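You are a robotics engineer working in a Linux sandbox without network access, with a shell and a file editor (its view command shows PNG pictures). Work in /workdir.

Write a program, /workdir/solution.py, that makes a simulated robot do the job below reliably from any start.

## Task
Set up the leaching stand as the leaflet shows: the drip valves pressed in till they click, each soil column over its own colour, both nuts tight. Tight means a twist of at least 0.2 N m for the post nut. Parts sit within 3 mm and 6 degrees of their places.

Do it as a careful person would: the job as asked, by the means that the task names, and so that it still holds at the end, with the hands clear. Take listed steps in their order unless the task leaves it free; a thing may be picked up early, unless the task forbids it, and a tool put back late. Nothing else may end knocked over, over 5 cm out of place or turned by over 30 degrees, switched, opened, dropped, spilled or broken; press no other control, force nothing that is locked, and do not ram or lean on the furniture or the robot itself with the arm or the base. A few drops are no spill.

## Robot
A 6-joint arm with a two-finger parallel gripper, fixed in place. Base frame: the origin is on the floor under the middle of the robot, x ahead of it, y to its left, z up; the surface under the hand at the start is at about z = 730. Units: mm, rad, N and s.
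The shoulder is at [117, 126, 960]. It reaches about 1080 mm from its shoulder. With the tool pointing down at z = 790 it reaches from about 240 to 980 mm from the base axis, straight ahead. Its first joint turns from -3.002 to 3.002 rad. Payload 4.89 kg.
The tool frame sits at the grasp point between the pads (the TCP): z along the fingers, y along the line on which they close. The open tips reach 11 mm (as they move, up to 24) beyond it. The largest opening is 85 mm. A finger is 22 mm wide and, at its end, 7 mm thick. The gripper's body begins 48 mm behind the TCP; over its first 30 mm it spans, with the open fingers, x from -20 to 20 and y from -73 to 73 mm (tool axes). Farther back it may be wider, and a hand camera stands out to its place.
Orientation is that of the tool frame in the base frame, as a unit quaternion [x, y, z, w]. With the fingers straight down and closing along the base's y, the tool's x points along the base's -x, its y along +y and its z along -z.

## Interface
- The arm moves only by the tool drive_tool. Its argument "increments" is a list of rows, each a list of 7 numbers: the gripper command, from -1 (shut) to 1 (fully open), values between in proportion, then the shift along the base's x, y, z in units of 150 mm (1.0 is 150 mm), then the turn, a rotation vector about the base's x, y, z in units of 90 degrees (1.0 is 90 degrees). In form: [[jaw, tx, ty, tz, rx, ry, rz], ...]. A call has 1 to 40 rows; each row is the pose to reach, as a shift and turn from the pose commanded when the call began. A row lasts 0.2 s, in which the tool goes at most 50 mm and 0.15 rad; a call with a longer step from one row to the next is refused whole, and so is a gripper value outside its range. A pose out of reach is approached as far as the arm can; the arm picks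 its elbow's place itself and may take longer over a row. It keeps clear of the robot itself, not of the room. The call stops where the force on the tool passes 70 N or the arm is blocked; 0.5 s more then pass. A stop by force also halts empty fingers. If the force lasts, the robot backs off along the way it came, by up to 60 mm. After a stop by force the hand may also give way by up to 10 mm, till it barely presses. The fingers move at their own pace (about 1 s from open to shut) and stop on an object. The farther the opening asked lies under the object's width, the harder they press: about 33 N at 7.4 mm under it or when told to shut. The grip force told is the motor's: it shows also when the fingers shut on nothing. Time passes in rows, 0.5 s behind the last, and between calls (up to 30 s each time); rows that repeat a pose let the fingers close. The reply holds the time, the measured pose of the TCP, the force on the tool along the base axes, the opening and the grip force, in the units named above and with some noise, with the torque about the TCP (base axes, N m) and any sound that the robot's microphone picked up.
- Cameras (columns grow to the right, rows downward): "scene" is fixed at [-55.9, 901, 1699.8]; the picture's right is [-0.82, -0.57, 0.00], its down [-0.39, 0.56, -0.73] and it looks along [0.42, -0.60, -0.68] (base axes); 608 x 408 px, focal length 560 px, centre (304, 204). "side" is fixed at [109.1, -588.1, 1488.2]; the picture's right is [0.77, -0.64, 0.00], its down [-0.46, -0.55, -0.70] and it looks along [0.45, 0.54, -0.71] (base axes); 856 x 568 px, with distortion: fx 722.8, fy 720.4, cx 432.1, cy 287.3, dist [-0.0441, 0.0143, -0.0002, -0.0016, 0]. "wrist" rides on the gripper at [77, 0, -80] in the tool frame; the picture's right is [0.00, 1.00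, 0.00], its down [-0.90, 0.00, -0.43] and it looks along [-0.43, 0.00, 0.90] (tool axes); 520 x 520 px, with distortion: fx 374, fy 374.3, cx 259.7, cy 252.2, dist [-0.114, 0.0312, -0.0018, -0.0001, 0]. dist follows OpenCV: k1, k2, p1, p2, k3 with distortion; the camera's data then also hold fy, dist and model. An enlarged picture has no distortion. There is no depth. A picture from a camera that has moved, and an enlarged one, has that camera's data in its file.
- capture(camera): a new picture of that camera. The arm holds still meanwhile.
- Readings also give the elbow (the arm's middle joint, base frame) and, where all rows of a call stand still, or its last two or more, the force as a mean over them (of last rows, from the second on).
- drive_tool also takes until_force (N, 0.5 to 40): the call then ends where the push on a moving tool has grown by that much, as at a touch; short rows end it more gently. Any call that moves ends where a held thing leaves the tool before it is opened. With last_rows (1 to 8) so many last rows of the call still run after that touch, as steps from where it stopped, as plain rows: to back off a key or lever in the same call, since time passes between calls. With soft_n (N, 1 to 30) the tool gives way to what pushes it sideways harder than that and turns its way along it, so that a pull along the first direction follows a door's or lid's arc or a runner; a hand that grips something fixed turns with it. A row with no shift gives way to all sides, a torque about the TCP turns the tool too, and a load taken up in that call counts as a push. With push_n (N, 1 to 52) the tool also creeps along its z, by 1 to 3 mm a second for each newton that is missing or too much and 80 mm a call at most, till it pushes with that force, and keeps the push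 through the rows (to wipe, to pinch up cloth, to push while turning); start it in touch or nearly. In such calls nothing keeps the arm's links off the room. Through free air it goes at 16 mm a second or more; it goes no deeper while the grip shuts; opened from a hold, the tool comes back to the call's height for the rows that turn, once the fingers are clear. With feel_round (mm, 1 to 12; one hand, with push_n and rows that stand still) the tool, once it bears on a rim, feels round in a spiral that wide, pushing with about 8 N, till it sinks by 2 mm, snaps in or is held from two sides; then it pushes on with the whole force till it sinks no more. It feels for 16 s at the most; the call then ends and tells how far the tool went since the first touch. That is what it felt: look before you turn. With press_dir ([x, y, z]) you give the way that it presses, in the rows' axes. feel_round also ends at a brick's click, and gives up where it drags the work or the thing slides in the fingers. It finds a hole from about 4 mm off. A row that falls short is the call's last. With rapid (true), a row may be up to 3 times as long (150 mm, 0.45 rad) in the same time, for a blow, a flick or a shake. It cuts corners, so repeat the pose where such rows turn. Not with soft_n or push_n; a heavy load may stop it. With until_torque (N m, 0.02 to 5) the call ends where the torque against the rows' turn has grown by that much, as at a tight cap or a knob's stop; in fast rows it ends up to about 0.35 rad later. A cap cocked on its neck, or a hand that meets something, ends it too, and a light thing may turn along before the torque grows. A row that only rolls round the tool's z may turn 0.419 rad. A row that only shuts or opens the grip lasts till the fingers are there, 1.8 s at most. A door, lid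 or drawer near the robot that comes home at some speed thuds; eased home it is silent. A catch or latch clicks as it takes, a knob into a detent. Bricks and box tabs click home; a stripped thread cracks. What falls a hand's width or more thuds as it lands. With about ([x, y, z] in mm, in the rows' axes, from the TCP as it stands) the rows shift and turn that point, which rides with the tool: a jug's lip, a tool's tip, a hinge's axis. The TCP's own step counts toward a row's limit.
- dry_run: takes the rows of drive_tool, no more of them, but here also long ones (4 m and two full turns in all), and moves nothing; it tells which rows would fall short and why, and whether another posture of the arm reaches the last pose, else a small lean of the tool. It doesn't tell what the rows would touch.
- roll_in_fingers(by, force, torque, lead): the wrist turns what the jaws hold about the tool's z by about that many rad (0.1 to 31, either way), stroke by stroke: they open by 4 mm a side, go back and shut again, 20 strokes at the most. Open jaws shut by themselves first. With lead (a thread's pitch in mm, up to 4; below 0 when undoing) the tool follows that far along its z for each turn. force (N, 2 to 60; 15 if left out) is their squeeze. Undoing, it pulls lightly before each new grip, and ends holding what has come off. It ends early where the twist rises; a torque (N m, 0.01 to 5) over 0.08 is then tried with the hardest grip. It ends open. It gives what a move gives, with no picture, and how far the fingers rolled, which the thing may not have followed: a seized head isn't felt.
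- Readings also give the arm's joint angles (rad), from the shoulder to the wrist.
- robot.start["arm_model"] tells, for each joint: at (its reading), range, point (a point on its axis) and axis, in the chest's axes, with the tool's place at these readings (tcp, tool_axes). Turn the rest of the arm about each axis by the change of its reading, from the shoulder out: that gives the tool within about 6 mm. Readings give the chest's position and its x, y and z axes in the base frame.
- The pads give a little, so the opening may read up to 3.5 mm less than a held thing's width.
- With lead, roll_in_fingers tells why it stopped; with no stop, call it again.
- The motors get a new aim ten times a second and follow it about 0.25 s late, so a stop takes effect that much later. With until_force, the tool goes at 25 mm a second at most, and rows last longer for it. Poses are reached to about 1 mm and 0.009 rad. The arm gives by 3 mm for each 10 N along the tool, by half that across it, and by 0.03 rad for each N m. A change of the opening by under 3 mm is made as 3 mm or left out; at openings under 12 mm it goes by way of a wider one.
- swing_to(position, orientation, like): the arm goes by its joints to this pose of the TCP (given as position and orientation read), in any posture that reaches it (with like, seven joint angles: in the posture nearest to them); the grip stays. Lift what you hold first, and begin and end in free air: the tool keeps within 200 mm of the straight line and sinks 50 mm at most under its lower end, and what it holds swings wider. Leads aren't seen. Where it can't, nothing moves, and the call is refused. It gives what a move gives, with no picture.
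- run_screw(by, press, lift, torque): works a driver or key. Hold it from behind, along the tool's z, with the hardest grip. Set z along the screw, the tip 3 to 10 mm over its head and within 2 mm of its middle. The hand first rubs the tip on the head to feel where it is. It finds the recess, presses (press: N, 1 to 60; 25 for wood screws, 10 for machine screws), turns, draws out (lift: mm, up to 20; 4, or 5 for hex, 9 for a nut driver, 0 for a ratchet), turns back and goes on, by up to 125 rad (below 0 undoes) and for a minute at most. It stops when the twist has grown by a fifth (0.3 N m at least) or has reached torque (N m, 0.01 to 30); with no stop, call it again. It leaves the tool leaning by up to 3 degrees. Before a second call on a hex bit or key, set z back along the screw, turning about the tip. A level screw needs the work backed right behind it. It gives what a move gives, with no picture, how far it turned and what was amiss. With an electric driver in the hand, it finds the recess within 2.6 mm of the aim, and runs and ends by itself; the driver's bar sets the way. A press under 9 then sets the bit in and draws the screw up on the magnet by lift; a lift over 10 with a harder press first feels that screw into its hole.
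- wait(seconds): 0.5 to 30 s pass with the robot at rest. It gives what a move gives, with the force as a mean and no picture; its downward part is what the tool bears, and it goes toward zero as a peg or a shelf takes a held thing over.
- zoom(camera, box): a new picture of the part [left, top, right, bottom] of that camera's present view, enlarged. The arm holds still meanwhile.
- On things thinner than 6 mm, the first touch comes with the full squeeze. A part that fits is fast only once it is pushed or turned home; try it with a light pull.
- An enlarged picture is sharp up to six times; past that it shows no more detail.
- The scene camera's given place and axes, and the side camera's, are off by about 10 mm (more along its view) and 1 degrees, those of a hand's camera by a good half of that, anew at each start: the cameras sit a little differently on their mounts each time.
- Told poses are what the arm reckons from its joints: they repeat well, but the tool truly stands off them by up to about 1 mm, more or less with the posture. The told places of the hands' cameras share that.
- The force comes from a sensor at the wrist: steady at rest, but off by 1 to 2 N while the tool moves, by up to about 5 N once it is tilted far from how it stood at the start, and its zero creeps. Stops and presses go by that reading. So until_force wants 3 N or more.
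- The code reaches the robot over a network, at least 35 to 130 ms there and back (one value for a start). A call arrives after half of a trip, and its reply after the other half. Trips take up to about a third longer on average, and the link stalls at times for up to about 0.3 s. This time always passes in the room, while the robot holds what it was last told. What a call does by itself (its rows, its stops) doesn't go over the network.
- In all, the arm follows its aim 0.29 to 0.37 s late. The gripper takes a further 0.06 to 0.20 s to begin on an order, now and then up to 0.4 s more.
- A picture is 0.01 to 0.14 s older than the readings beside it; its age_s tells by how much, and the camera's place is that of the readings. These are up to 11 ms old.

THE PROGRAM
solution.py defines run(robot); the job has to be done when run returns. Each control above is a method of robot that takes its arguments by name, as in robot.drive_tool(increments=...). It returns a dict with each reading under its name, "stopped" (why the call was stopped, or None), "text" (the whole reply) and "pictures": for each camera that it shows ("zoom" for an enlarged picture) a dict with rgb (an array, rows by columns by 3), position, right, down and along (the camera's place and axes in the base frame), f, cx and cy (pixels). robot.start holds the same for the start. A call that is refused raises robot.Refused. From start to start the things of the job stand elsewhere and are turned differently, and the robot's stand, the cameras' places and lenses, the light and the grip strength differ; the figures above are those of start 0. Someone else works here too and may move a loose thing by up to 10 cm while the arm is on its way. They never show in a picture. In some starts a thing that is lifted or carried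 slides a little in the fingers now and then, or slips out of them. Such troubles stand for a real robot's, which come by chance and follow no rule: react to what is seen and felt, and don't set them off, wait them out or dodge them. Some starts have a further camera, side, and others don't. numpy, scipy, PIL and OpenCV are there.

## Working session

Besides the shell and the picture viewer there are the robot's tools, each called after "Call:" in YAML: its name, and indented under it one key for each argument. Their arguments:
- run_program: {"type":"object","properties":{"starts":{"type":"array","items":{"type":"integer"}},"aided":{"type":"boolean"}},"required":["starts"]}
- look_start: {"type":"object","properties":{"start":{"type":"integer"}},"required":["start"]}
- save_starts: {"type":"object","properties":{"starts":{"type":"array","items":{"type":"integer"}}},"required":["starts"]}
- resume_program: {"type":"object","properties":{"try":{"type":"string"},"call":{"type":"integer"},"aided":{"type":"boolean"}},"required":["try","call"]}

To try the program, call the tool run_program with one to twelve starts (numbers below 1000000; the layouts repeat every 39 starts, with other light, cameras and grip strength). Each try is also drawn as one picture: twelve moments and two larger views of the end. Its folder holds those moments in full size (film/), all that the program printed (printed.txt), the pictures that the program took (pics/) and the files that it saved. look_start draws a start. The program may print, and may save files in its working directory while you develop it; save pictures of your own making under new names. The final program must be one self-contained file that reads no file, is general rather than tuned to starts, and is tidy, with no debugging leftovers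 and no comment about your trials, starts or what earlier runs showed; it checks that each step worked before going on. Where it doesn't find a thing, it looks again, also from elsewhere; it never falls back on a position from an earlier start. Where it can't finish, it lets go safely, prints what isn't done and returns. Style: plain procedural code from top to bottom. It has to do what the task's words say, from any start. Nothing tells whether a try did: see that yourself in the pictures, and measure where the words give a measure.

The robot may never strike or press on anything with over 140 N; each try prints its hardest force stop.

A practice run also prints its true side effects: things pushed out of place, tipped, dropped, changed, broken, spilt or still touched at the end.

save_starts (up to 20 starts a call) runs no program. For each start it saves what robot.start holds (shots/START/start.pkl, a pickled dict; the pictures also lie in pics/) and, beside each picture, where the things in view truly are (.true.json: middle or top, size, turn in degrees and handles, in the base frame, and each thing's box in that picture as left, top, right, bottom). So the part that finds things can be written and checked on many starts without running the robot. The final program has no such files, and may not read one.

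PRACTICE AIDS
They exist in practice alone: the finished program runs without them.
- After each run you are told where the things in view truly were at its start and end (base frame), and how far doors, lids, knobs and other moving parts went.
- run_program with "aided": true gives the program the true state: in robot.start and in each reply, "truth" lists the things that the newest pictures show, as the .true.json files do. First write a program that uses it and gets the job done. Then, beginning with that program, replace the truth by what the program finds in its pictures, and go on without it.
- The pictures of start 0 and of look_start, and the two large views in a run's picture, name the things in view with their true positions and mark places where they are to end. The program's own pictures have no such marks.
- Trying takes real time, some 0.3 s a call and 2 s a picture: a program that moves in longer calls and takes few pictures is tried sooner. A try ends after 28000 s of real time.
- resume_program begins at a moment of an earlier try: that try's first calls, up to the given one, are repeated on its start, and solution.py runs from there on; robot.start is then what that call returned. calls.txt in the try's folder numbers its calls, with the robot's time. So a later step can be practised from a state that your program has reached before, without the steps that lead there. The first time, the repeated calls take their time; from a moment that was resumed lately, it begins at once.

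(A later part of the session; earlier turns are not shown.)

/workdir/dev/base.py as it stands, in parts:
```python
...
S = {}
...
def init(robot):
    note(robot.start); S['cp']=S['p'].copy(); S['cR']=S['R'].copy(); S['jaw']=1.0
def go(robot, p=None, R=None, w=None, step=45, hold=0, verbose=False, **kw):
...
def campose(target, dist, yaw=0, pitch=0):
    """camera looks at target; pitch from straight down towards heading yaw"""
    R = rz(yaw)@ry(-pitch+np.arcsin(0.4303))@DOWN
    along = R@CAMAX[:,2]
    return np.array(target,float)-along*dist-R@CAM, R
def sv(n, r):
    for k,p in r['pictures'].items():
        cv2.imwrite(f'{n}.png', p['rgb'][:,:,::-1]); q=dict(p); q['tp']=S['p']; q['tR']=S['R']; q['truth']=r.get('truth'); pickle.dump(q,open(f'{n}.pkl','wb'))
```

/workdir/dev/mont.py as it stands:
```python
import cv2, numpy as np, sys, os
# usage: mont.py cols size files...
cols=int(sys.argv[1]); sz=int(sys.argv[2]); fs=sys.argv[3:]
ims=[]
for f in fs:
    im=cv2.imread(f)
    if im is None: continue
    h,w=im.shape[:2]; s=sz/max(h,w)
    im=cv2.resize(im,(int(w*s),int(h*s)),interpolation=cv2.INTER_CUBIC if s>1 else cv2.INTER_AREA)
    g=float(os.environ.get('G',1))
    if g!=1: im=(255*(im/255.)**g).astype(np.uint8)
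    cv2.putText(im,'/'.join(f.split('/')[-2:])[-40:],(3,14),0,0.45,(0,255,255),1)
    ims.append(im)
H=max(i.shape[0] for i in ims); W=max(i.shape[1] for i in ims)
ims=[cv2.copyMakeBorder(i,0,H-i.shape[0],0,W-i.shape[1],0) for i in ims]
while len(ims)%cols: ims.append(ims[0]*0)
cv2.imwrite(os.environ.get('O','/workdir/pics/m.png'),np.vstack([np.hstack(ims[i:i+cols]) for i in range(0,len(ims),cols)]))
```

View /workdir/pics/m.png

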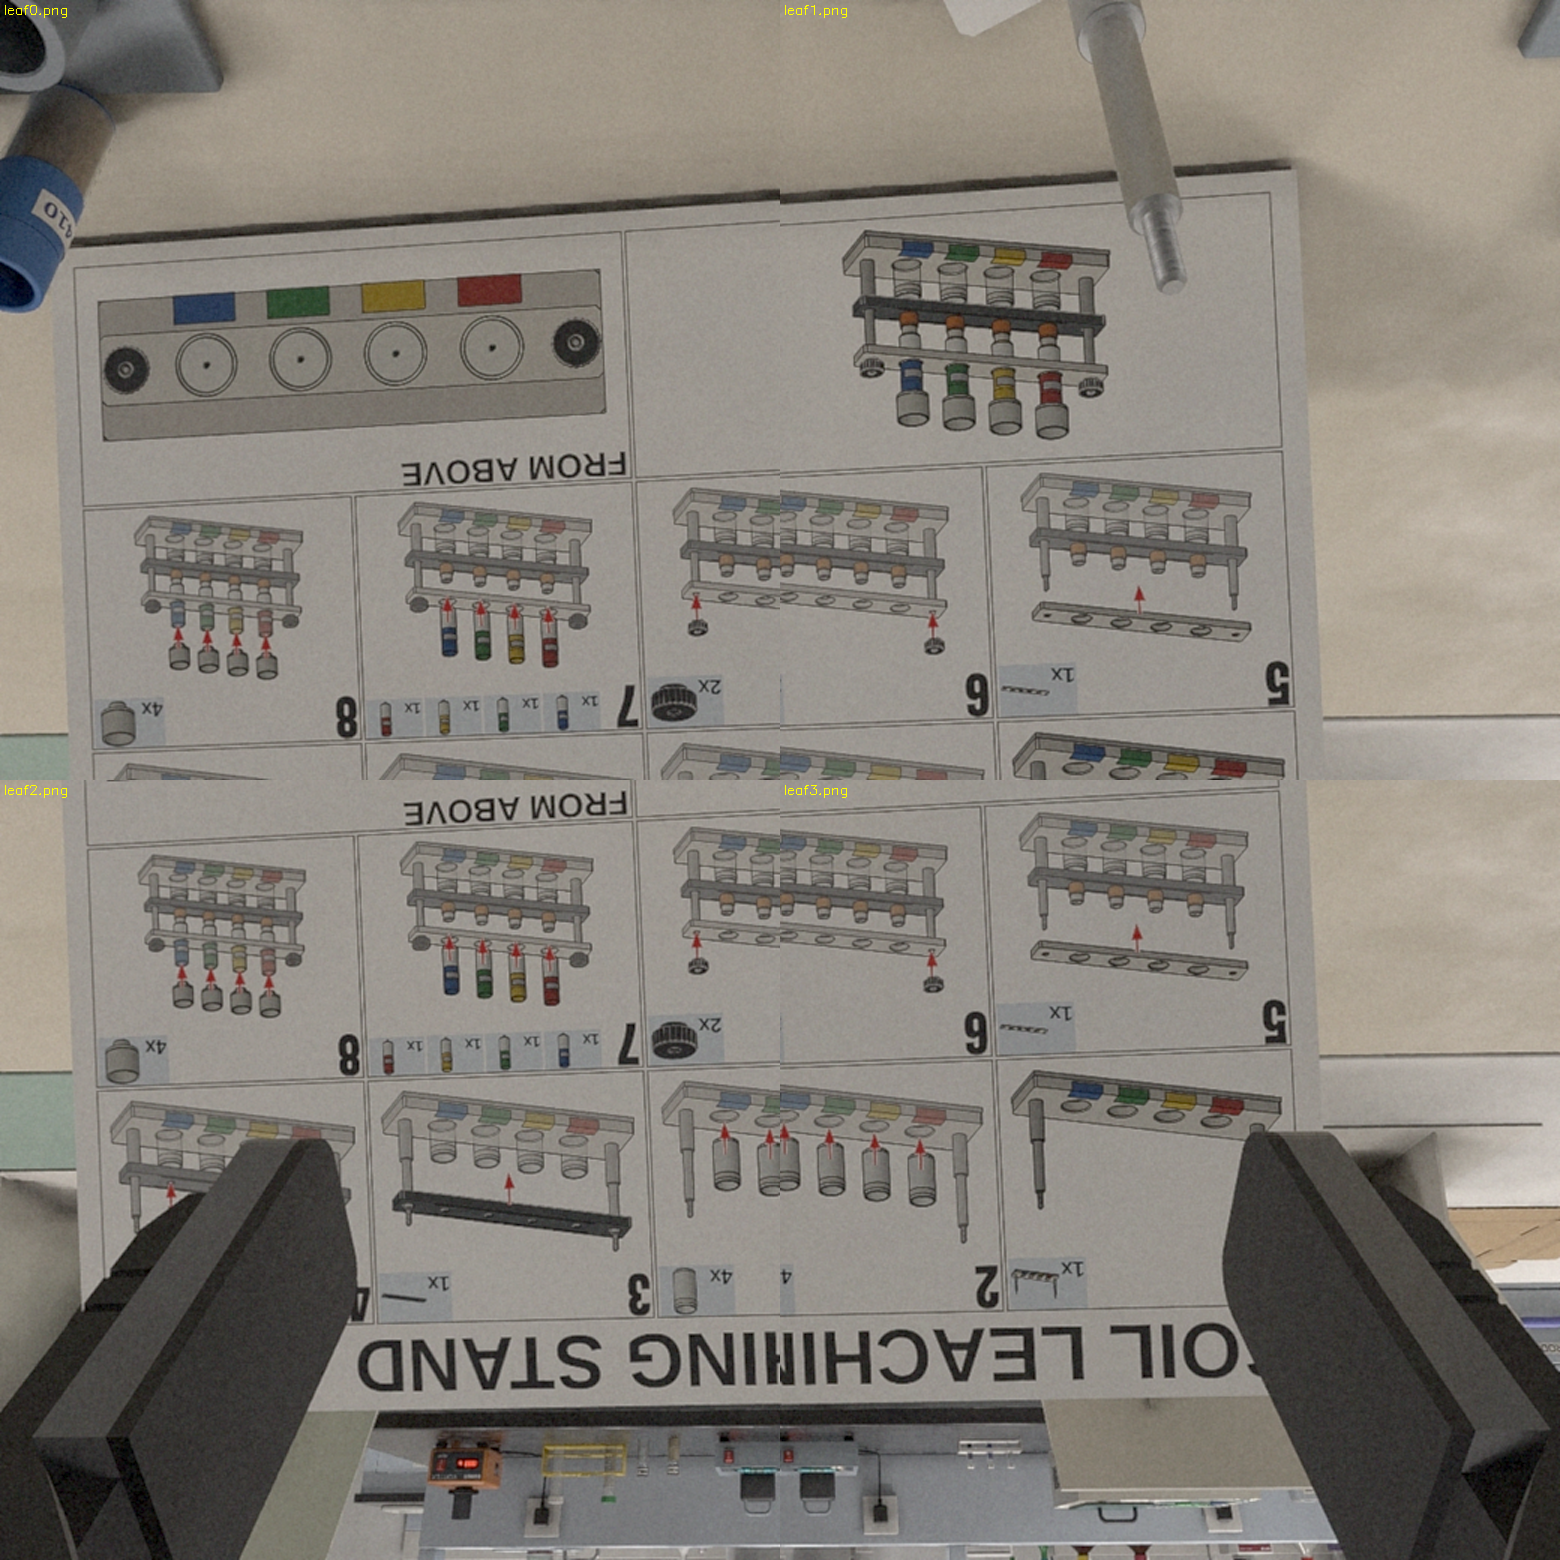

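View /workdir/pics/m2.png

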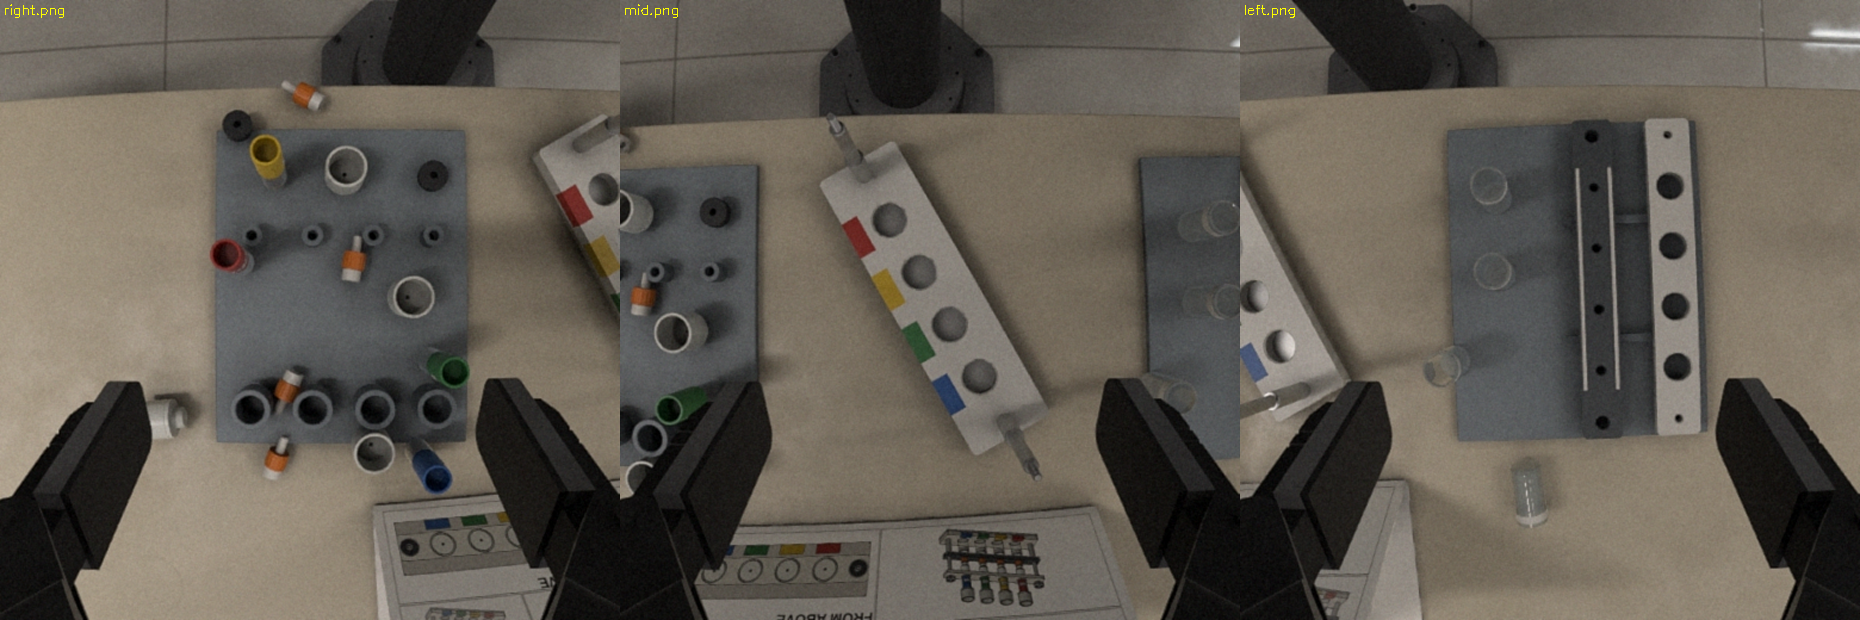

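```bash
cd /workdir; cat > dev/truth.py <<'EOF'
import json, glob
def truth(i):
    seen={}
    for f in glob.glob(f'/workdir/shots/{i%39}/pics/*.true.json'):
        for t in json.load(open(f))['things']:
            seen[(t['name'],tuple(t['centre']))]=t
    return [t for k,t in sorted(seen.items())]
EOF
python3 -c "
import sys; sys.path.insert(0,'dev')
from truth import *
import pickle, numpy as np
for i in range(26):
    s=pickle.load(open(f'shots/{i}/start.pkl','rb'))
    T=truth(i)
    st=[t for t in T if 'stand' in t['name']][0]
    print(i,'tcp',s['position'],s['orientation'],'chest',s['chest position'],s['arm_model']['point'][0],'stand',st['centre'],st['yaw'],st['size'],'n',len(T), 'f',s['pictures']['wrist']['f'],s['pictures']['wrist']['rgb'].shape, list(s['pictures']))
    print('     lying:',[(t['name'].split()[-1],t['centre'],t['tilt']) for t in T if t['tilt']>2], set(t['name'] for t in T)-{'leaching stand','collecting vial','valve bar','guide bar','reservoir cup','drip valve','red soil column','blue soil column','green soil column','yellow soil column'})
    C=np.array([t['centre'] for t in T]); print('     range',C.min(0),C.max(0),[ (t['centre'],t['yaw']) for t in T if 'bar' in t['name']])
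"
cat dev/base.py - > solution.py <<'EOF'
def run(robot):
    init(robot)
    def shot(n,tg,d,yaw,pitch,half):
        p,R=campose(tg,d,np.radians(yaw),np.radians(pitch))
        if p[2]<1000 or S['cp'][2]<1000:
            go(robot,[*S['cp'][:2],max(1000,S['cp'][2])]); go(robot,[*p[:2],max(1000,p[2])],R)
        go(robot,p,R,hold=2)
        sv(n,robot.zoom(camera='wrist',box=[260-half,252-half,260+half,252+half]))
    shot('valve_top',[530,-215,748],220,0,0,55)
    shot('nut_top',[450,-145,745],220,0,0,45)
    shot('nut_side',[450,-145,745],260,0,70,45)
    shot('cup_side',[447,-221,758],260,0,70,50)
    shot('cup_top',[447,-221,758],260,0,0,50)
    shot('col_side',[446,-286,779],260,0,70,80)
    shot('col_top',[446,-286,779],260,0,0,45)
    shot('cuplie_top',[671,-393,747],260,0,0,55)
    shot('cuplie_a',[671,-393,747],260,-90,40,55)
    shot('hold_side',[505,-200,750],300,0,55,90)
    shot('hold2_side',[660,-230,750],320,0,45,120)
    shot('valve_a',[530,-215,748],260,0,45,50)
    shot('valve_b',[375,-260,740],260,-120,55,50)
    shot('post_side',[418,4,815],300,0,70,130)
    shot('post_top',[418,4,870],250,0,45,45)
    shot('vial_side',[465,316,765],260,0,70,60)
    shot('vial_top',[465,316,765],260,0,0,45)
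    shot('viallie_top',[743,344,745],260,0,0,60)
    shot('bar_end',[420,445,750],260,0,65,100)
    shot('bar_top',[450,445,750],260,0,0,110)
    shot('bar_side',[540,445,750],400,60,55,180)
EOF
```

```text
0 tcp [497.9, -49.9, 979.0] [-0.001, 1.0, 0.0, 0.0] chest [-0.1, -0.0, 960.0] [60.0, 0.0, 0.0] stand [531.0, 67.0, 807.0] 29.0 [290.0, 80.0, 155.0] n 16 f 374.0 (520, 520, 3) ['scene', 'wrist', 'side']
     lying: [('vial', [743.0, 344.0, 745.0], 91), ('valve', [708.0, -287.0, 741.0], 96), ('cup', [671.0, -393.0, 747.0], 90)] set()
     range [ 446. -393.  741.] [743. 479. 807.] [([541.0, 479.0, 750.0], 2.0), ([543.0, 409.0, 751.0], 2.0)]
1 tcp [466.4, -176.7, 1074.5] [-0.001, 1.0, -0.001, 0.0] chest [-0.1, 0.0, 959.8] [60.0, 0.0, 0.0] stand [563.0, -18.0, 807.0] -136.0 [290.0, 80.0, 155.0] n 16 f 374.0 (520, 520, 3) ['scene', 'wrist', 'side']
     lying: [('vial', [731.0, 256.0, 745.0], 90), ('valve', [641.0, -293.0, 748.0], 90)] set()
     range [ 390. -395.  745.] [731. 385. 807.] [([533.0, 385.0, 750.0], 0.0), ([533.0, 315.0, 751.0], 0.0)]
2 tcp [560.0, 24.6, 1022.6] [0.0, 1.0, 0.0, 0.0] chest [0.0, -0.3, 960.1] [60.0, 0.0, 0.0] stand [740.0, 82.0, 807.0] 178.0 [290.0, 80.0, 155.0] n 16 f 374.0 (520, 520, 3) ['scene', 'wrist', 'side']
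     lying: [('vial', [717.0, 244.0, 745.0], 91), ('valve', [658.0, -109.0, 748.0], 90), ('cup', [948.0, -103.0, 748.0], 90)] set()
     range [ 628. -328.  745.] [948. 490. 807.] [([723.0, 490.0, 750.0], 3.0), ([727.0, 420.0, 751.0], 3.0)]
3 tcp [575.5, -212.9, 1062.1] [0.0, 1.0, 0.0, 0.0] chest [0.1, -0.1, 959.7] [60.0, 0.0, 0.0] stand [643.0, 12.0, 807.0] 169.0 [290.0, 80.0, 155.0] n 16 f 374.0 (520, 520, 3) ['scene', 'wrist', 'side']
     lying: [('vial', [458.0, 200.0, 744.0], 91), ('valve', [522.0, -303.0, 748.0], 90), ('cup', [777.0, -462.0, 747.0], 90)] set()
     range [ 458. -462.  744.] [790. 392. 807.] [([637.0, 392.0, 750.0], 6.0), ([644.0, 323.0, 751.0], 6.0)]
4 tcp [323.7, -291.5, 1033.9] [-0.001, 1.0, -0.001, 0.0] chest [-0.2, -0.0, 960.1] [60.0, 0.0, 0.0] stand [548.0, 5.0, 807.0] -2.0 [290.0, 80.0, 155.0] n 16 f 374.0 (520, 520, 3) ['scene', 'wrist', 'side']
     lying: [('vial', [488.0, 138.0, 745.0], 90), ('vial', [627.0, 138.0, 744.0], 90), ('valve', [409.0, -319.0, 748.0], 92)] set()
     range [ 409. -409.  744.] [708. 382. 807.] [([545.0, 382.0, 750.0], 4.0), ([550.0, 312.0, 751.0], 4.0)]
5 tcp [410.7, -371.1, 978.7] [-0.001, 1.0, 0.0, 0.0] chest [-0.1, -0.0, 960.0] [60.0, 0.0, 0.0] stand [709.0, 107.0, 807.0] 92.0 [290.0, 80.0, 155.0] n 16 f 374.0 (520, 520, 3) ['scene', 'wrist', 'side']
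     lying: [('vial', [539.0, 279.0, 745.0], 90), ('valve', [561.0, -182.0, 748.0], 90)] set()
     range [ 507. -278.  745.] [808. 515. 807.] [([653.0, 515.0, 750.0], -5.0), ([647.0, 445.0, 751.0], -5.0)]
6 tcp [556.7, 66.5, 1047.9] [0.0, 1.0, 0.0, 0.0] chest [-0.0, 0.2, 959.8] [60.0, 0.0, 0.0] stand [578.0, 6.0, 807.0] 132.0 [290.0, 80.0, 155.0] n 16 f 374.0 (520, 520, 3) ['scene', 'wrist', 'side']
     lying: [('valve', [528.0, -290.0, 748.0], 90), ('cup', [419.0, -415.0, 749.0], 48), ('cup', [451.0, -148.0, 748.0], 90), ('cup', [789.0, -184.0, 748.0], 90), ('column', [595.0, -469.0, 742.0], 90)] set()
     range [ 419. -469.  742.] [789. 429. 807.] [([616.0, 429.0, 750.0], -5.0), ([611.0, 359.0, 751.0], -5.0)]
7 tcp [379.5, 278.3, 1032.9] [-0.001, 1.0, -0.001, -0.001] chest [0.0, 0.1, 960.1] [60.0, 0.0, 0.0] stand [518.0, 148.0, 807.0] 149.0 [290.0, 80.0, 155.0] n 16 f 374.0 (520, 520, 3) ['scene', 'wrist', 'side']
     lying: [('vial', [736.0, 380.0, 745.0], 90), ('valve', [657.0, -5.0, 740.0], 90), ('cup', [512.0, 2.0, 747.0], 90)] set()
     range [ 398. -244.  740.] [736. 567. 807.] [([556.0, 567.0, 750.0], -5.0), ([551.0, 497.0, 751.0], -5.0)]
8 tcp [566.0, -206.5, 995.8] [-0.001, 1.0, 0.0, 0.001] chest [0.1, 0.0, 960.0] [60.0, 0.0, 0.0] stand [662.0, -3.0, 807.0] -134.0 [290.0, 80.0, 155.0] n 16 f 374.0 (520, 520, 3) ['scene', 'wrist', 'side']
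     lying: [('column', [908.0, -298.0, 742.0], 90), ('vial', [775.0, 138.0, 745.0], 90), ('vial', [880.0, 270.0, 744.0], 90), ('valve', [631.0, -202.0, 748.0], 90), ('bar', [776.0, 317.0, 749.0], 4)] set()
     range [ 544. -415.  742.] [908. 395. 807.] [([696.0, 395.0, 750.0], -2.0), ([776.0, 317.0, 749.0], -2.0)]
9 tcp [503.8, 302.7, 1078.6] [0.0, 1.0, 0.001, -0.001] chest [-0.1, -0.0, 959.8] [60.0, 0.0, 0.0] stand [682.0, 46.0, 807.0] -42.0 [290.0, 80.0, 155.0] n 16 f 374.0 (520, 520, 3) ['scene', 'wrist', 'side']
     lying: [('vial', [522.0, 303.0, 745.0], 91), ('vial', [752.0, 211.0, 745.0], 90), ('valve', [646.0, -189.0, 748.0], 90), ('column', [843.0, -72.0, 742.0], 90), ('cup', [799.0, -401.0, 749.0], 48)] set()
     range [ 522. -401.  742.] [850. 459. 807.] [([711.0, 459.0, 750.0], -2.0), ([709.0, 389.0, 751.0], -2.0)]
10 tcp [491.6, 329.0, 1066.2] [-0.001, 1.0, 0.0, 0.0] chest [0.1, 0.0, 960.0] [60.0, 0.0, 0.0] stand [566.0, 19.0, 807.0] -40.0 [290.0, 80.0, 155.0] n 16 f 374.0 (520, 520, 3) ['scene', 'wrist', 'side']
     lying: [('valve', [495.0, -406.0, 748.0], 90)] set()
     range [ 417. -406.  748.] [693. 390. 807.] [([558.0, 390.0, 750.0], -9.0), ([547.0, 321.0, 751.0], -9.0)]
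11 tcp [398.2, 221.9, 1010.2] [0.001, 1.0, 0.0, -0.001] chest [-0.0, 0.1, 960.0] [60.0, 0.0, 0.0] stand [622.0, 138.0, 807.0] 120.0 [290.0, 80.0, 155.0] n 16 f 374.0 (520, 520, 3) ['scene', 'wrist', 'side']
     lying: [('vial', [551.0, 297.0, 754.0], 65), ('vial', [622.0, 303.0, 745.0], 91), ('valve', [659.0, -79.0, 748.0], 90), ('cup', [677.0, -301.0, 749.0], 48)] set()
     range [ 510. -301.  745.] [810. 552. 807.] [([621.0, 552.0, 750.0], 10.0), ([633.0, 483.0, 751.0], 10.0)]
12 tcp [411.1, -242.8, 1073.7] [0.0, 1.0, 0.0, 0.0] chest [0.0, -0.1, 960.2] [60.0, 0.0, 0.0] stand [648.0, 111.0, 807.0] 85.0 [290.0, 80.0, 155.0] n 16 f 374.0 (520, 520, 3) ['scene', 'wrist', 'side']
     lying: [('valve', [890.0, -96.0, 740.0], 90), ('cup', [792.0, -353.0, 748.0], 90), ('column', [656.0, -375.0, 742.0], 90)] set()
     range [ 565. -375.  740.] [890. 524. 807.] [([677.0, 524.0, 750.0], 0.0), ([677.0, 454.0, 751.0], 0.0)]
13 tcp [324.4, -517.3, 1029.5] [0.001, 1.0, -0.001, 0.0] chest [0.1, 0.1, 960.1] [60.0, 0.0, 0.0] stand [616.0, -13.0, 807.0] 25.0 [290.0, 80.0, 155.0] n 16 f 374.0 (520, 520, 3) ['scene', 'wrist', 'side']
     lying: [('column', [582.0, -483.0, 742.0], 90), ('vial', [478.0, 145.0, 745.0], 90), ('valve', [458.0, -289.0, 748.0], 90)] set()
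     range [ 458. -483.  742.] [733. 392. 807.] [([595.0, 392.0, 750.0], -2.0), ([592.0, 322.0, 751.0], -2.0)]
14 tcp [554.7, 81.8, 1067.8] [0.0, 1.0, 0.0, -0.001] chest [-0.1, 0.1, 959.8] [60.0, 0.0, 0.0] stand [693.0, 112.0, 807.0] -6.0 [290.0, 80.0, 155.0] n 16 f 374.0 (520, 520, 3) ['scene', 'wrist', 'side']
     lying: [('vial', [656.0, 222.0, 745.0], 91), ('valve', [557.0, -159.0, 748.0], 90), ('cup', [526.0, -211.0, 749.0], 48)] set()
     range [ 526. -368.  745.] [858. 476. 807.] [([696.0, 476.0, 750.0], 0.0), ([696.0, 406.0, 751.0], 0.0)]
15 tcp [584.1, -34.7, 1005.0] [0.0, 1.0, 0.0, 0.0] chest [0.0, -0.1, 959.9] [60.0, 0.0, 0.0] stand [710.0, 72.0, 807.0] -159.0 [290.0, 80.0, 155.0] n 16 f 374.0 (520, 520, 3) ['scene', 'wrist', 'side']
     lying: [('vial', [709.0, 241.0, 745.0], 90), ('vial', [802.0, 260.0, 745.0], 90), ('valve', [594.0, -285.0, 748.0], 90)] set()
     range [ 581. -353.  745.] [875. 489. 807.] [([672.0, 489.0, 750.0], 9.0), ([683.0, 419.0, 751.0], 9.0)]
16 tcp [633.1, -36.5, 1035.7] [0.0, 1.0, 0.0, 0.0] chest [-0.1, -0.0, 959.9] [60.0, 0.0, 0.0] stand [582.0, 90.0, 807.0] -7.0 [290.0, 80.0, 155.0] n 16 f 374.0 (520, 520, 3) ['scene', 'wrist', 'side']
     lying: [('vial', [599.0, 272.0, 744.0], 90), ('valve', [716.0, -160.0, 748.0], 90), ('cup', [592.0, -344.0, 748.0], 91)] set()
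     range [ 461. -344.  744.] [757. 518. 807.] [([578.0, 518.0, 750.0], 10.0), ([591.0, 450.0, 751.0], 10.0)]
17 tcp [495.6, -398.3, 1020.6] [0.0, 1.0, 0.0, 0.0] chest [0.1, 0.0, 959.9] [60.0, 0.0, 0.0] stand [537.0, 1.0, 807.0] -104.0 [290.0, 80.0, 155.0] n 16 f 374.0 (520, 520, 3) ['scene', 'wrist', 'side']
     lying: [('vial', [411.0, 228.0, 744.0], 91), ('vial', [693.0, 164.0, 745.0], 91), ('valve', [656.0, -344.0, 748.0], 90), ('cup', [469.0, -465.0, 748.0], 90), ('cup', [793.0, -310.0, 748.0], 90)] set()
     range [ 411. -465.  744.] [793. 407. 807.] [([594.0, 407.0, 750.0], 1.0), ([595.0, 337.0, 751.0], 1.0)]
18 tcp [346.6, -430.9, 1018.8] [-0.001, 1.0, 0.0, 0.0] chest [0.1, -0.1, 959.9] [60.0, 0.0, 0.0] stand [625.0, 6.0, 807.0] 88.0 [290.0, 80.0, 155.0] n 16 f 374.0 (520, 520, 3) ['scene', 'wrist', 'side']
     lying: [('vial', [494.0, 127.0, 744.0], 90), ('vial', [745.0, 175.0, 745.0], 91), ('valve', [716.0, -246.0, 748.0], 90)] set()
     range [ 494. -415.  744.] [803. 412. 807.] [([647.0, 412.0, 750.0], 6.0), ([654.0, 342.0, 751.0], 6.0)]
19 tcp [467.8, 303.1, 1044.7] [-0.001, 1.0, 0.001, -0.001] chest [-0.1, 0.1, 959.9] [60.0, 0.0, 0.0] stand [654.0, 63.0, 807.0] 158.0 [290.0, 80.0, 155.0] n 16 f 374.0 (520, 520, 3) ['scene', 'wrist', 'side']
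     lying: [('vial', [779.0, 248.0, 744.0], 90), ('vial', [827.0, 357.0, 744.0], 90), ('valve', [543.0, -71.0, 741.0], 97), ('cup', [844.0, -159.0, 748.0], 90)] set()
     range [ 543. -312.  741.] [844. 501. 807.] [([650.0, 501.0, 750.0], -2.0), ([647.0, 431.0, 751.0], -2.0)]
20 tcp [635.5, -37.1, 1038.8] [0.0, 1.0, 0.0, 0.0] chest [-0.0, -0.1, 960.0] [60.0, 0.0, 0.0] stand [535.0, 86.0, 807.0] 47.0 [290.0, 80.0, 155.0] n 16 f 374.0 (520, 520, 3) ['scene', 'wrist', 'side']
     lying: [('vial', [488.0, 237.0, 744.0], 90), ('valve', [491.0, -373.0, 740.0], 90)] set()
     range [ 412. -373.  740.] [708. 493. 807.] [([552.0, 493.0, 750.0], 1.0), ([553.0, 423.0, 751.0], 1.0)]
21 tcp [596.0, -74.8, 1015.5] [0.0, 1.0, 0.0, 0.0] chest [0.0, -0.0, 959.9] [60.0, 0.0, 0.0] stand [756.0, 47.0, 807.0] 158.0 [290.0, 80.0, 155.0] n 16 f 374.0 (520, 520, 3) ['scene', 'wrist', 'side']
     lying: [('vial', [800.0, 251.0, 745.0], 91), ('valve', [628.0, -350.0, 740.0], 90)] set()
     range [ 628. -350.  740.] [968. 496. 807.] [([745.0, 496.0, 750.0], 1.0), ([747.0, 426.0, 751.0], 1.0)]
22 tcp [304.7, -389.7, 980.3] [0.0, 1.0, 0.0, 0.0] chest [0.2, 0.1, 960.2] [60.0, 0.0, 0.0] stand [675.0, -7.0, 807.0] -146.0 [290.0, 80.0, 155.0] n 16 f 374.0 (520, 520, 3) ['scene', 'wrist', 'side']
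     lying: [('vial', [483.0, 154.0, 745.0], 90), ('valve', [712.0, -282.0, 748.0], 90), ('column', [606.0, -370.0, 761.0], 68)] set()
     range [ 483. -380.  745.] [780. 396. 807.] [([652.0, 396.0, 750.0], -3.0), ([648.0, 326.0, 751.0], -3.0)]
23 tcp [529.8, -258.0, 1071.9] [0.0, 1.0, 0.0, 0.0] chest [0.2, 0.1, 959.9] [60.0, 0.0, 0.0] stand [597.0, 147.0, 807.0] 13.0 [290.0, 80.0, 155.0] n 16 f 374.0 (520, 520, 3) ['scene', 'wrist', 'side']
     lying: [('vial', [457.0, 297.0, 744.0], 90), ('valve', [454.0, -109.0, 748.0], 90), ('cup', [727.0, -356.0, 748.0], 90)] set()
     range [ 454. -356.  744.] [756. 528. 807.] [([607.0, 528.0, 750.0], -4.0), ([602.0, 458.0, 751.0], -4.0)]
24 tcp [609.1, 191.2, 1030.1] [0.0, 1.0, 0.0, 0.001] chest [-0.2, -0.2, 960.1] [60.0, 0.0, 0.0] stand [517.0, 42.0, 807.0] -51.0 [290.0, 80.0, 155.0] n 16 f 374.0 (520, 520, 3) ['scene', 'wrist', 'side']
     lying: [('vial', [392.0, 202.0, 745.0], 90), ('valve', [682.0, -229.0, 748.0], 90), ('column', [668.0, -412.0, 742.0], 90)] set()
     range [ 392. -412.  742.] [682. 446. 807.] [([563.0, 446.0, 750.0], -1.0), ([561.0, 376.0, 751.0], -1.0)]
25 tcp [514.4, 279.5, 985.9] [0.0, 1.0, 0.0, 0.0] chest [0.2, -0.0, 960.0] [60.0, 0.0, 0.0] stand [629.0, 0.0, 807.0] 83.0 [290.0, 80.0, 155.0] n 16 f 374.0 (520, 520, 3) ['scene', 'wrist', 'side']
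     lying: [('column', [739.0, -480.0, 742.0], 90), ('vial', [702.0, 172.0, 744.0], 90), ('vial', [774.0, 168.0, 744.0], 90), ('valve', [634.0, -329.0, 748.0], 90)] set()
     range [ 508. -480.  742.] [786. 410. 807.] [([656.0, 410.0, 750.0], -1.0), ([518.0, 222.0, 744.0], 96.0)]
```

Call:
run_program:
  starts: [0]
  aided: true

```text
start 0: the program ran to its end; ended at 106 s after 84 calls; force stops 0; side effects: none; picture: runs/005_start0/film.png
truly, at the start (base frame, mm): leaching stand middle [531.0, 67.0, 807.0], turned 29.0 degrees; collecting vial middle [465.0, 316.0, 765.0], turned 14.0 degrees; collecting vial middle [537.0, 319.0, 765.0], turned 46.0 degrees; collecting vial middle [743.0, 344.0, 745.0], turned 96.0 degrees; collecting vial middle [618.0, 275.0, 765.0], turned -165.0 degrees; valve bar middle [543.0, 409.0, 751.0], turned 2.0 degrees; guide bar middle [541.0, 479.0, 750.0], turned 2.0 degrees; red soil column middle [526.0, -317.0, 779.0], turned 156.0 degrees; reservoir cup middle [447.0, -221.0, 758.0], turned -97.0 degrees; yellow soil column middle [446.0, -286.0, 779.0], turned -135.0 degrees; reservoir cup middle [694.0, -200.0, 758.0], turned 84.0 degrees; green soil column middle [618.0, -144.0, 779.0], turned 90.0 degrees; reservoir cup middle [559.0, -166.0, 758.0], turned 163.0 degrees; blue soil column middle [704.0, -155.0, 772.0], turned 160.0 degrees; reservoir cup middle [671.0, -393.0, 747.0], turned 5.0 degrees; drip valve middle [708.0, -287.0, 741.0], turned 71.0 degrees
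truly, at the end (base frame, mm): leaching stand middle [531.0, 67.0, 807.0], turned 29.0 degrees; collecting vial middle [465.0, 316.0, 765.0], turned 14.0 degrees; collecting vial middle [537.0, 319.0, 765.0], turned 46.0 degrees; collecting vial middle [743.0, 344.0, 745.0], turned 96.0 degrees; collecting vial middle [618.0, 275.0, 765.0], turned -165.0 degrees; valve bar middle [543.0, 409.0, 751.0], turned 2.0 degrees; guide bar middle [541.0, 479.0, 750.0], turned 2.0 degrees; red soil column middle [526.0, -317.0, 779.0], turned 156.0 degrees; reservoir cup middle [447.0, -221.0, 758.0], turned -97.0 degrees; yellow soil column middle [446.0, -286.0, 779.0], turned -135.0 degrees; reservoir cup middle [694.0, -200.0, 758.0], turned 84.0 degrees; green soil column middle [618.0, -144.0, 779.0], turned 90.0 degrees; reservoir cup middle [559.0, -166.0, 758.0], turned 163.0 degrees; blue soil column middle [704.0, -155.0, 772.0], turned 160.0 degrees; reservoir cup middle [671.0, -393.0, 747.0], turned 5.0 degrees; drip valve middle [708.0, -287.0, 741.0], turned 71.0 degrees
```

```bash
cd /workdir/runs/005_start0; G=0.7 python3 ../../dev/mont.py 4 480 valve_top.png valve_a.png valve_b.png nut_top.png nut_side.png cup_side.png cup_top.png cuplie_top.png cuplie_a.png col_side.png col_top.png hold_side.png;  G=0.7 O=/workdir/pics/m2.png python3 ../../dev/mont.py 3 520 hold2_side.png post_side.png post_top.png vial_side.png vial_top.png viallie_top.png bar_end.png bar_top.png bar_side.png
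```

```text
(no output)
```

View /workdir/pics/m.png

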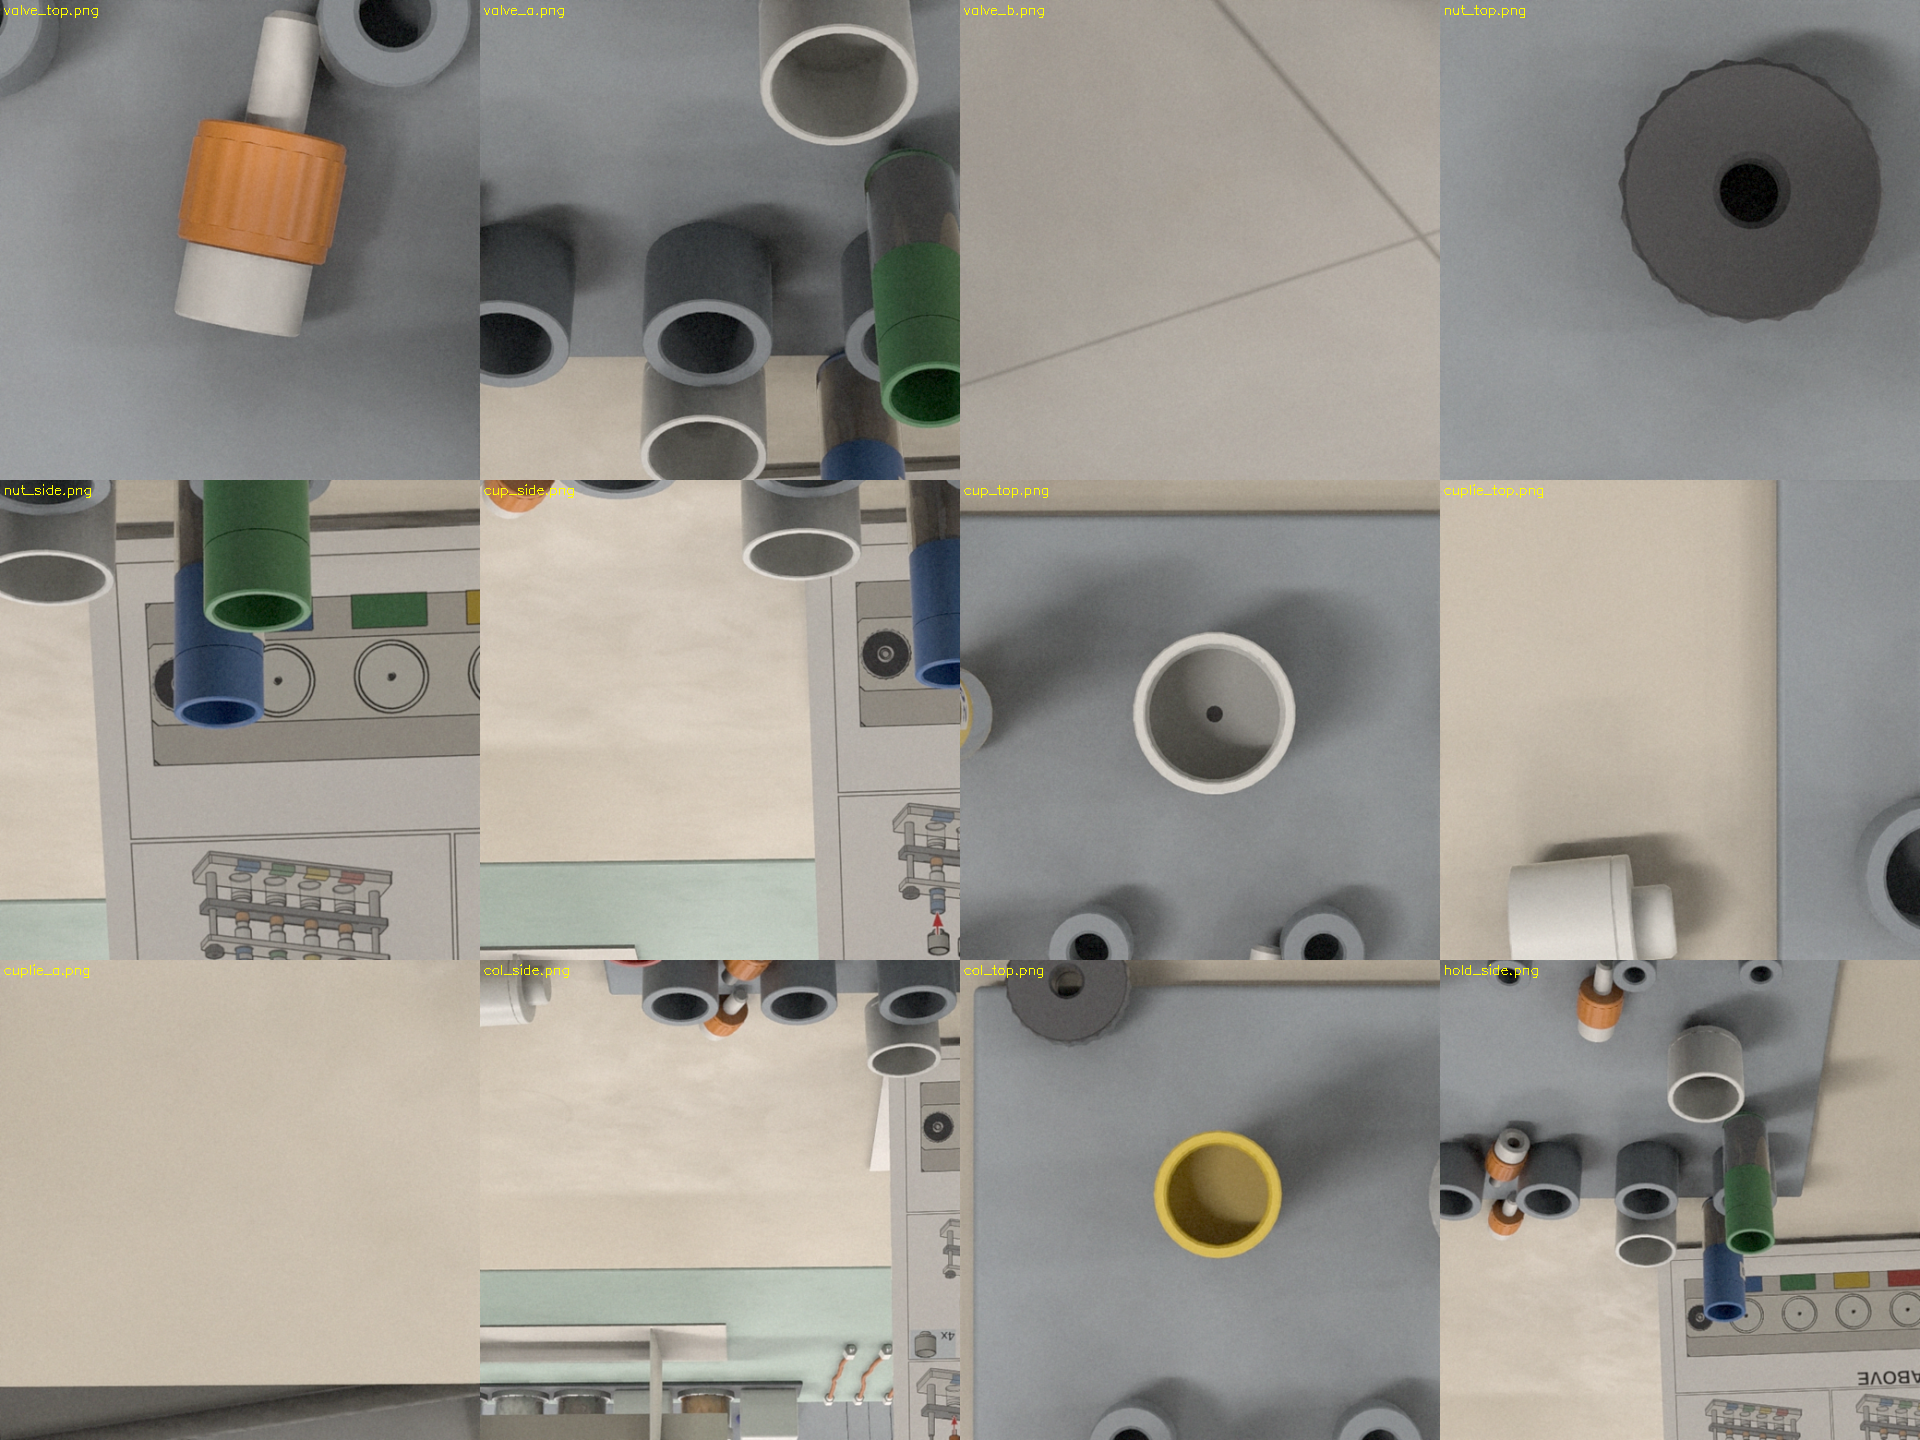

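View /workdir/pics/m2.png

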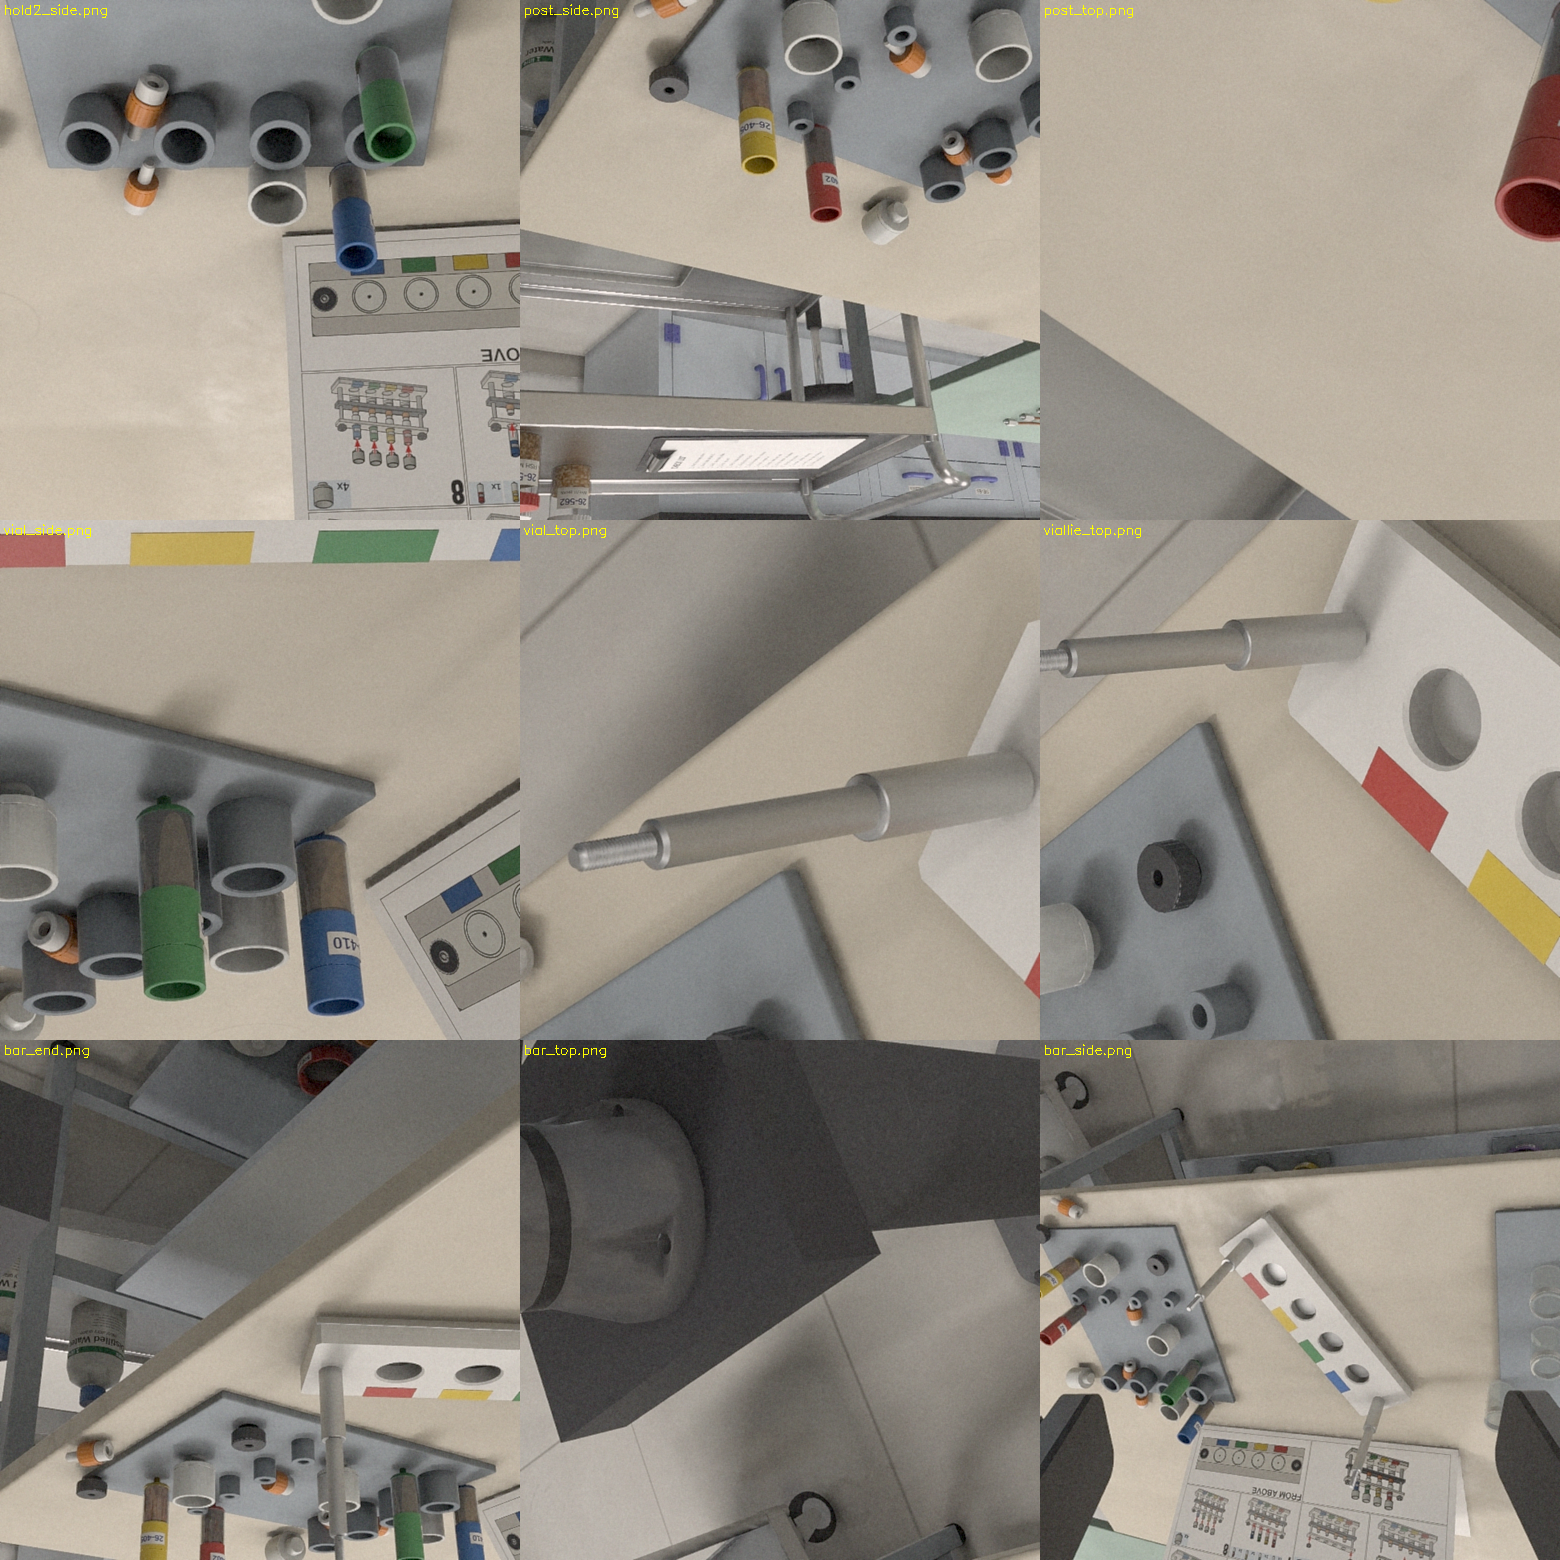

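```bash
cd /workdir/runs/005_start0; cat printed.txt | cut -c1-400; head -30 calls.txt; python3 -c "
import pickle,glob
for f in ['valve_top','nut_top','nut_side','cup_side','cup_top','col_side','col_top','cuplie_top','cuplie_a','hold_side']:
    q=pickle.load(open(f+'.pkl','rb')); print(f,q['tp'],q['position'],q['along'])
"
```

```text
1 0.9 s drive_tool
2 2.3 s drive_tool
3 4.2 s drive_tool
4 4.2 s zoom
5 5.7 s drive_tool
6 6.9 s drive_tool
7 8.8 s drive_tool
8 8.8 s zoom
9 10.3 s drive_tool
10 13.0 s drive_tool
11 13.9 s drive_tool
12 13.9 s zoom
13 15.4 s drive_tool
14 16.4 s drive_tool
15 18.3 s drive_tool
16 18.3 s zoom
17 19.8 s drive_tool
18 22.2 s drive_tool
19 23.6 s drive_tool
20 23.7 s zoom
21 24.7 s drive_tool
22 27.2 s drive_tool
23 29.0 s drive_tool
24 29.0 s zoom
25 30.5 s drive_tool
26 32.9 s drive_tool
27 34.4 s drive_tool
28 34.4 s zoom
29 35.5 s drive_tool
30 37.3 s drive_tool
valve_top [ 564.6 -215.2  862.8] [ 529.3 -215.6  967.8] [ 3.4e-03 -5.0e-04 -1.0e+00]
nut_top [ 485.1 -145.5  859.6] [ 449.7 -146.1  964.6] [ 3.5e-03 -2.0e-04 -1.0e+00]
nut_side [ 317.  -145.   990.4] [ 206.1 -145.5  993.4] [ 9.405e-01  8.000e-04 -3.396e-01]
cup_side [ 313.3 -220.6 1003.8] [ 202.7 -221.4 1006.3] [ 9.405e-01  5.000e-04 -3.398e-01]
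cup_top [ 482.  -221.  1072.8] [ 446.8 -221.5 1177.9] [ 0.     -0.0016 -1.    ]
col_side [ 312.1 -285.9 1024.3] [ 201.5 -286.7 1027.3] [ 9.395e-01 -2.000e-04 -3.424e-01]
col_top [ 481.1 -285.8 1093.5] [ 446.1 -286.1 1198.8] [-0.0018 -0.0036 -1.    ]
cuplie_top [ 650.6 -367.  1060.5] [ 615.4 -367.4 1165.5] [ 3.1e-03 -3.0e-04 -1.0e+00]
cuplie_a [ 616.  -294.6 1047.5] [ 615.5 -200.1 1105.5] [-0.005  -0.6435 -0.7655]
hold_side [ 310.3 -173.6 1049.1] [ 204.3 -173.9 1080.6] [ 0.8217 -0.0023 -0.5699]
```

View /workdir/runs/005_start0/film.png

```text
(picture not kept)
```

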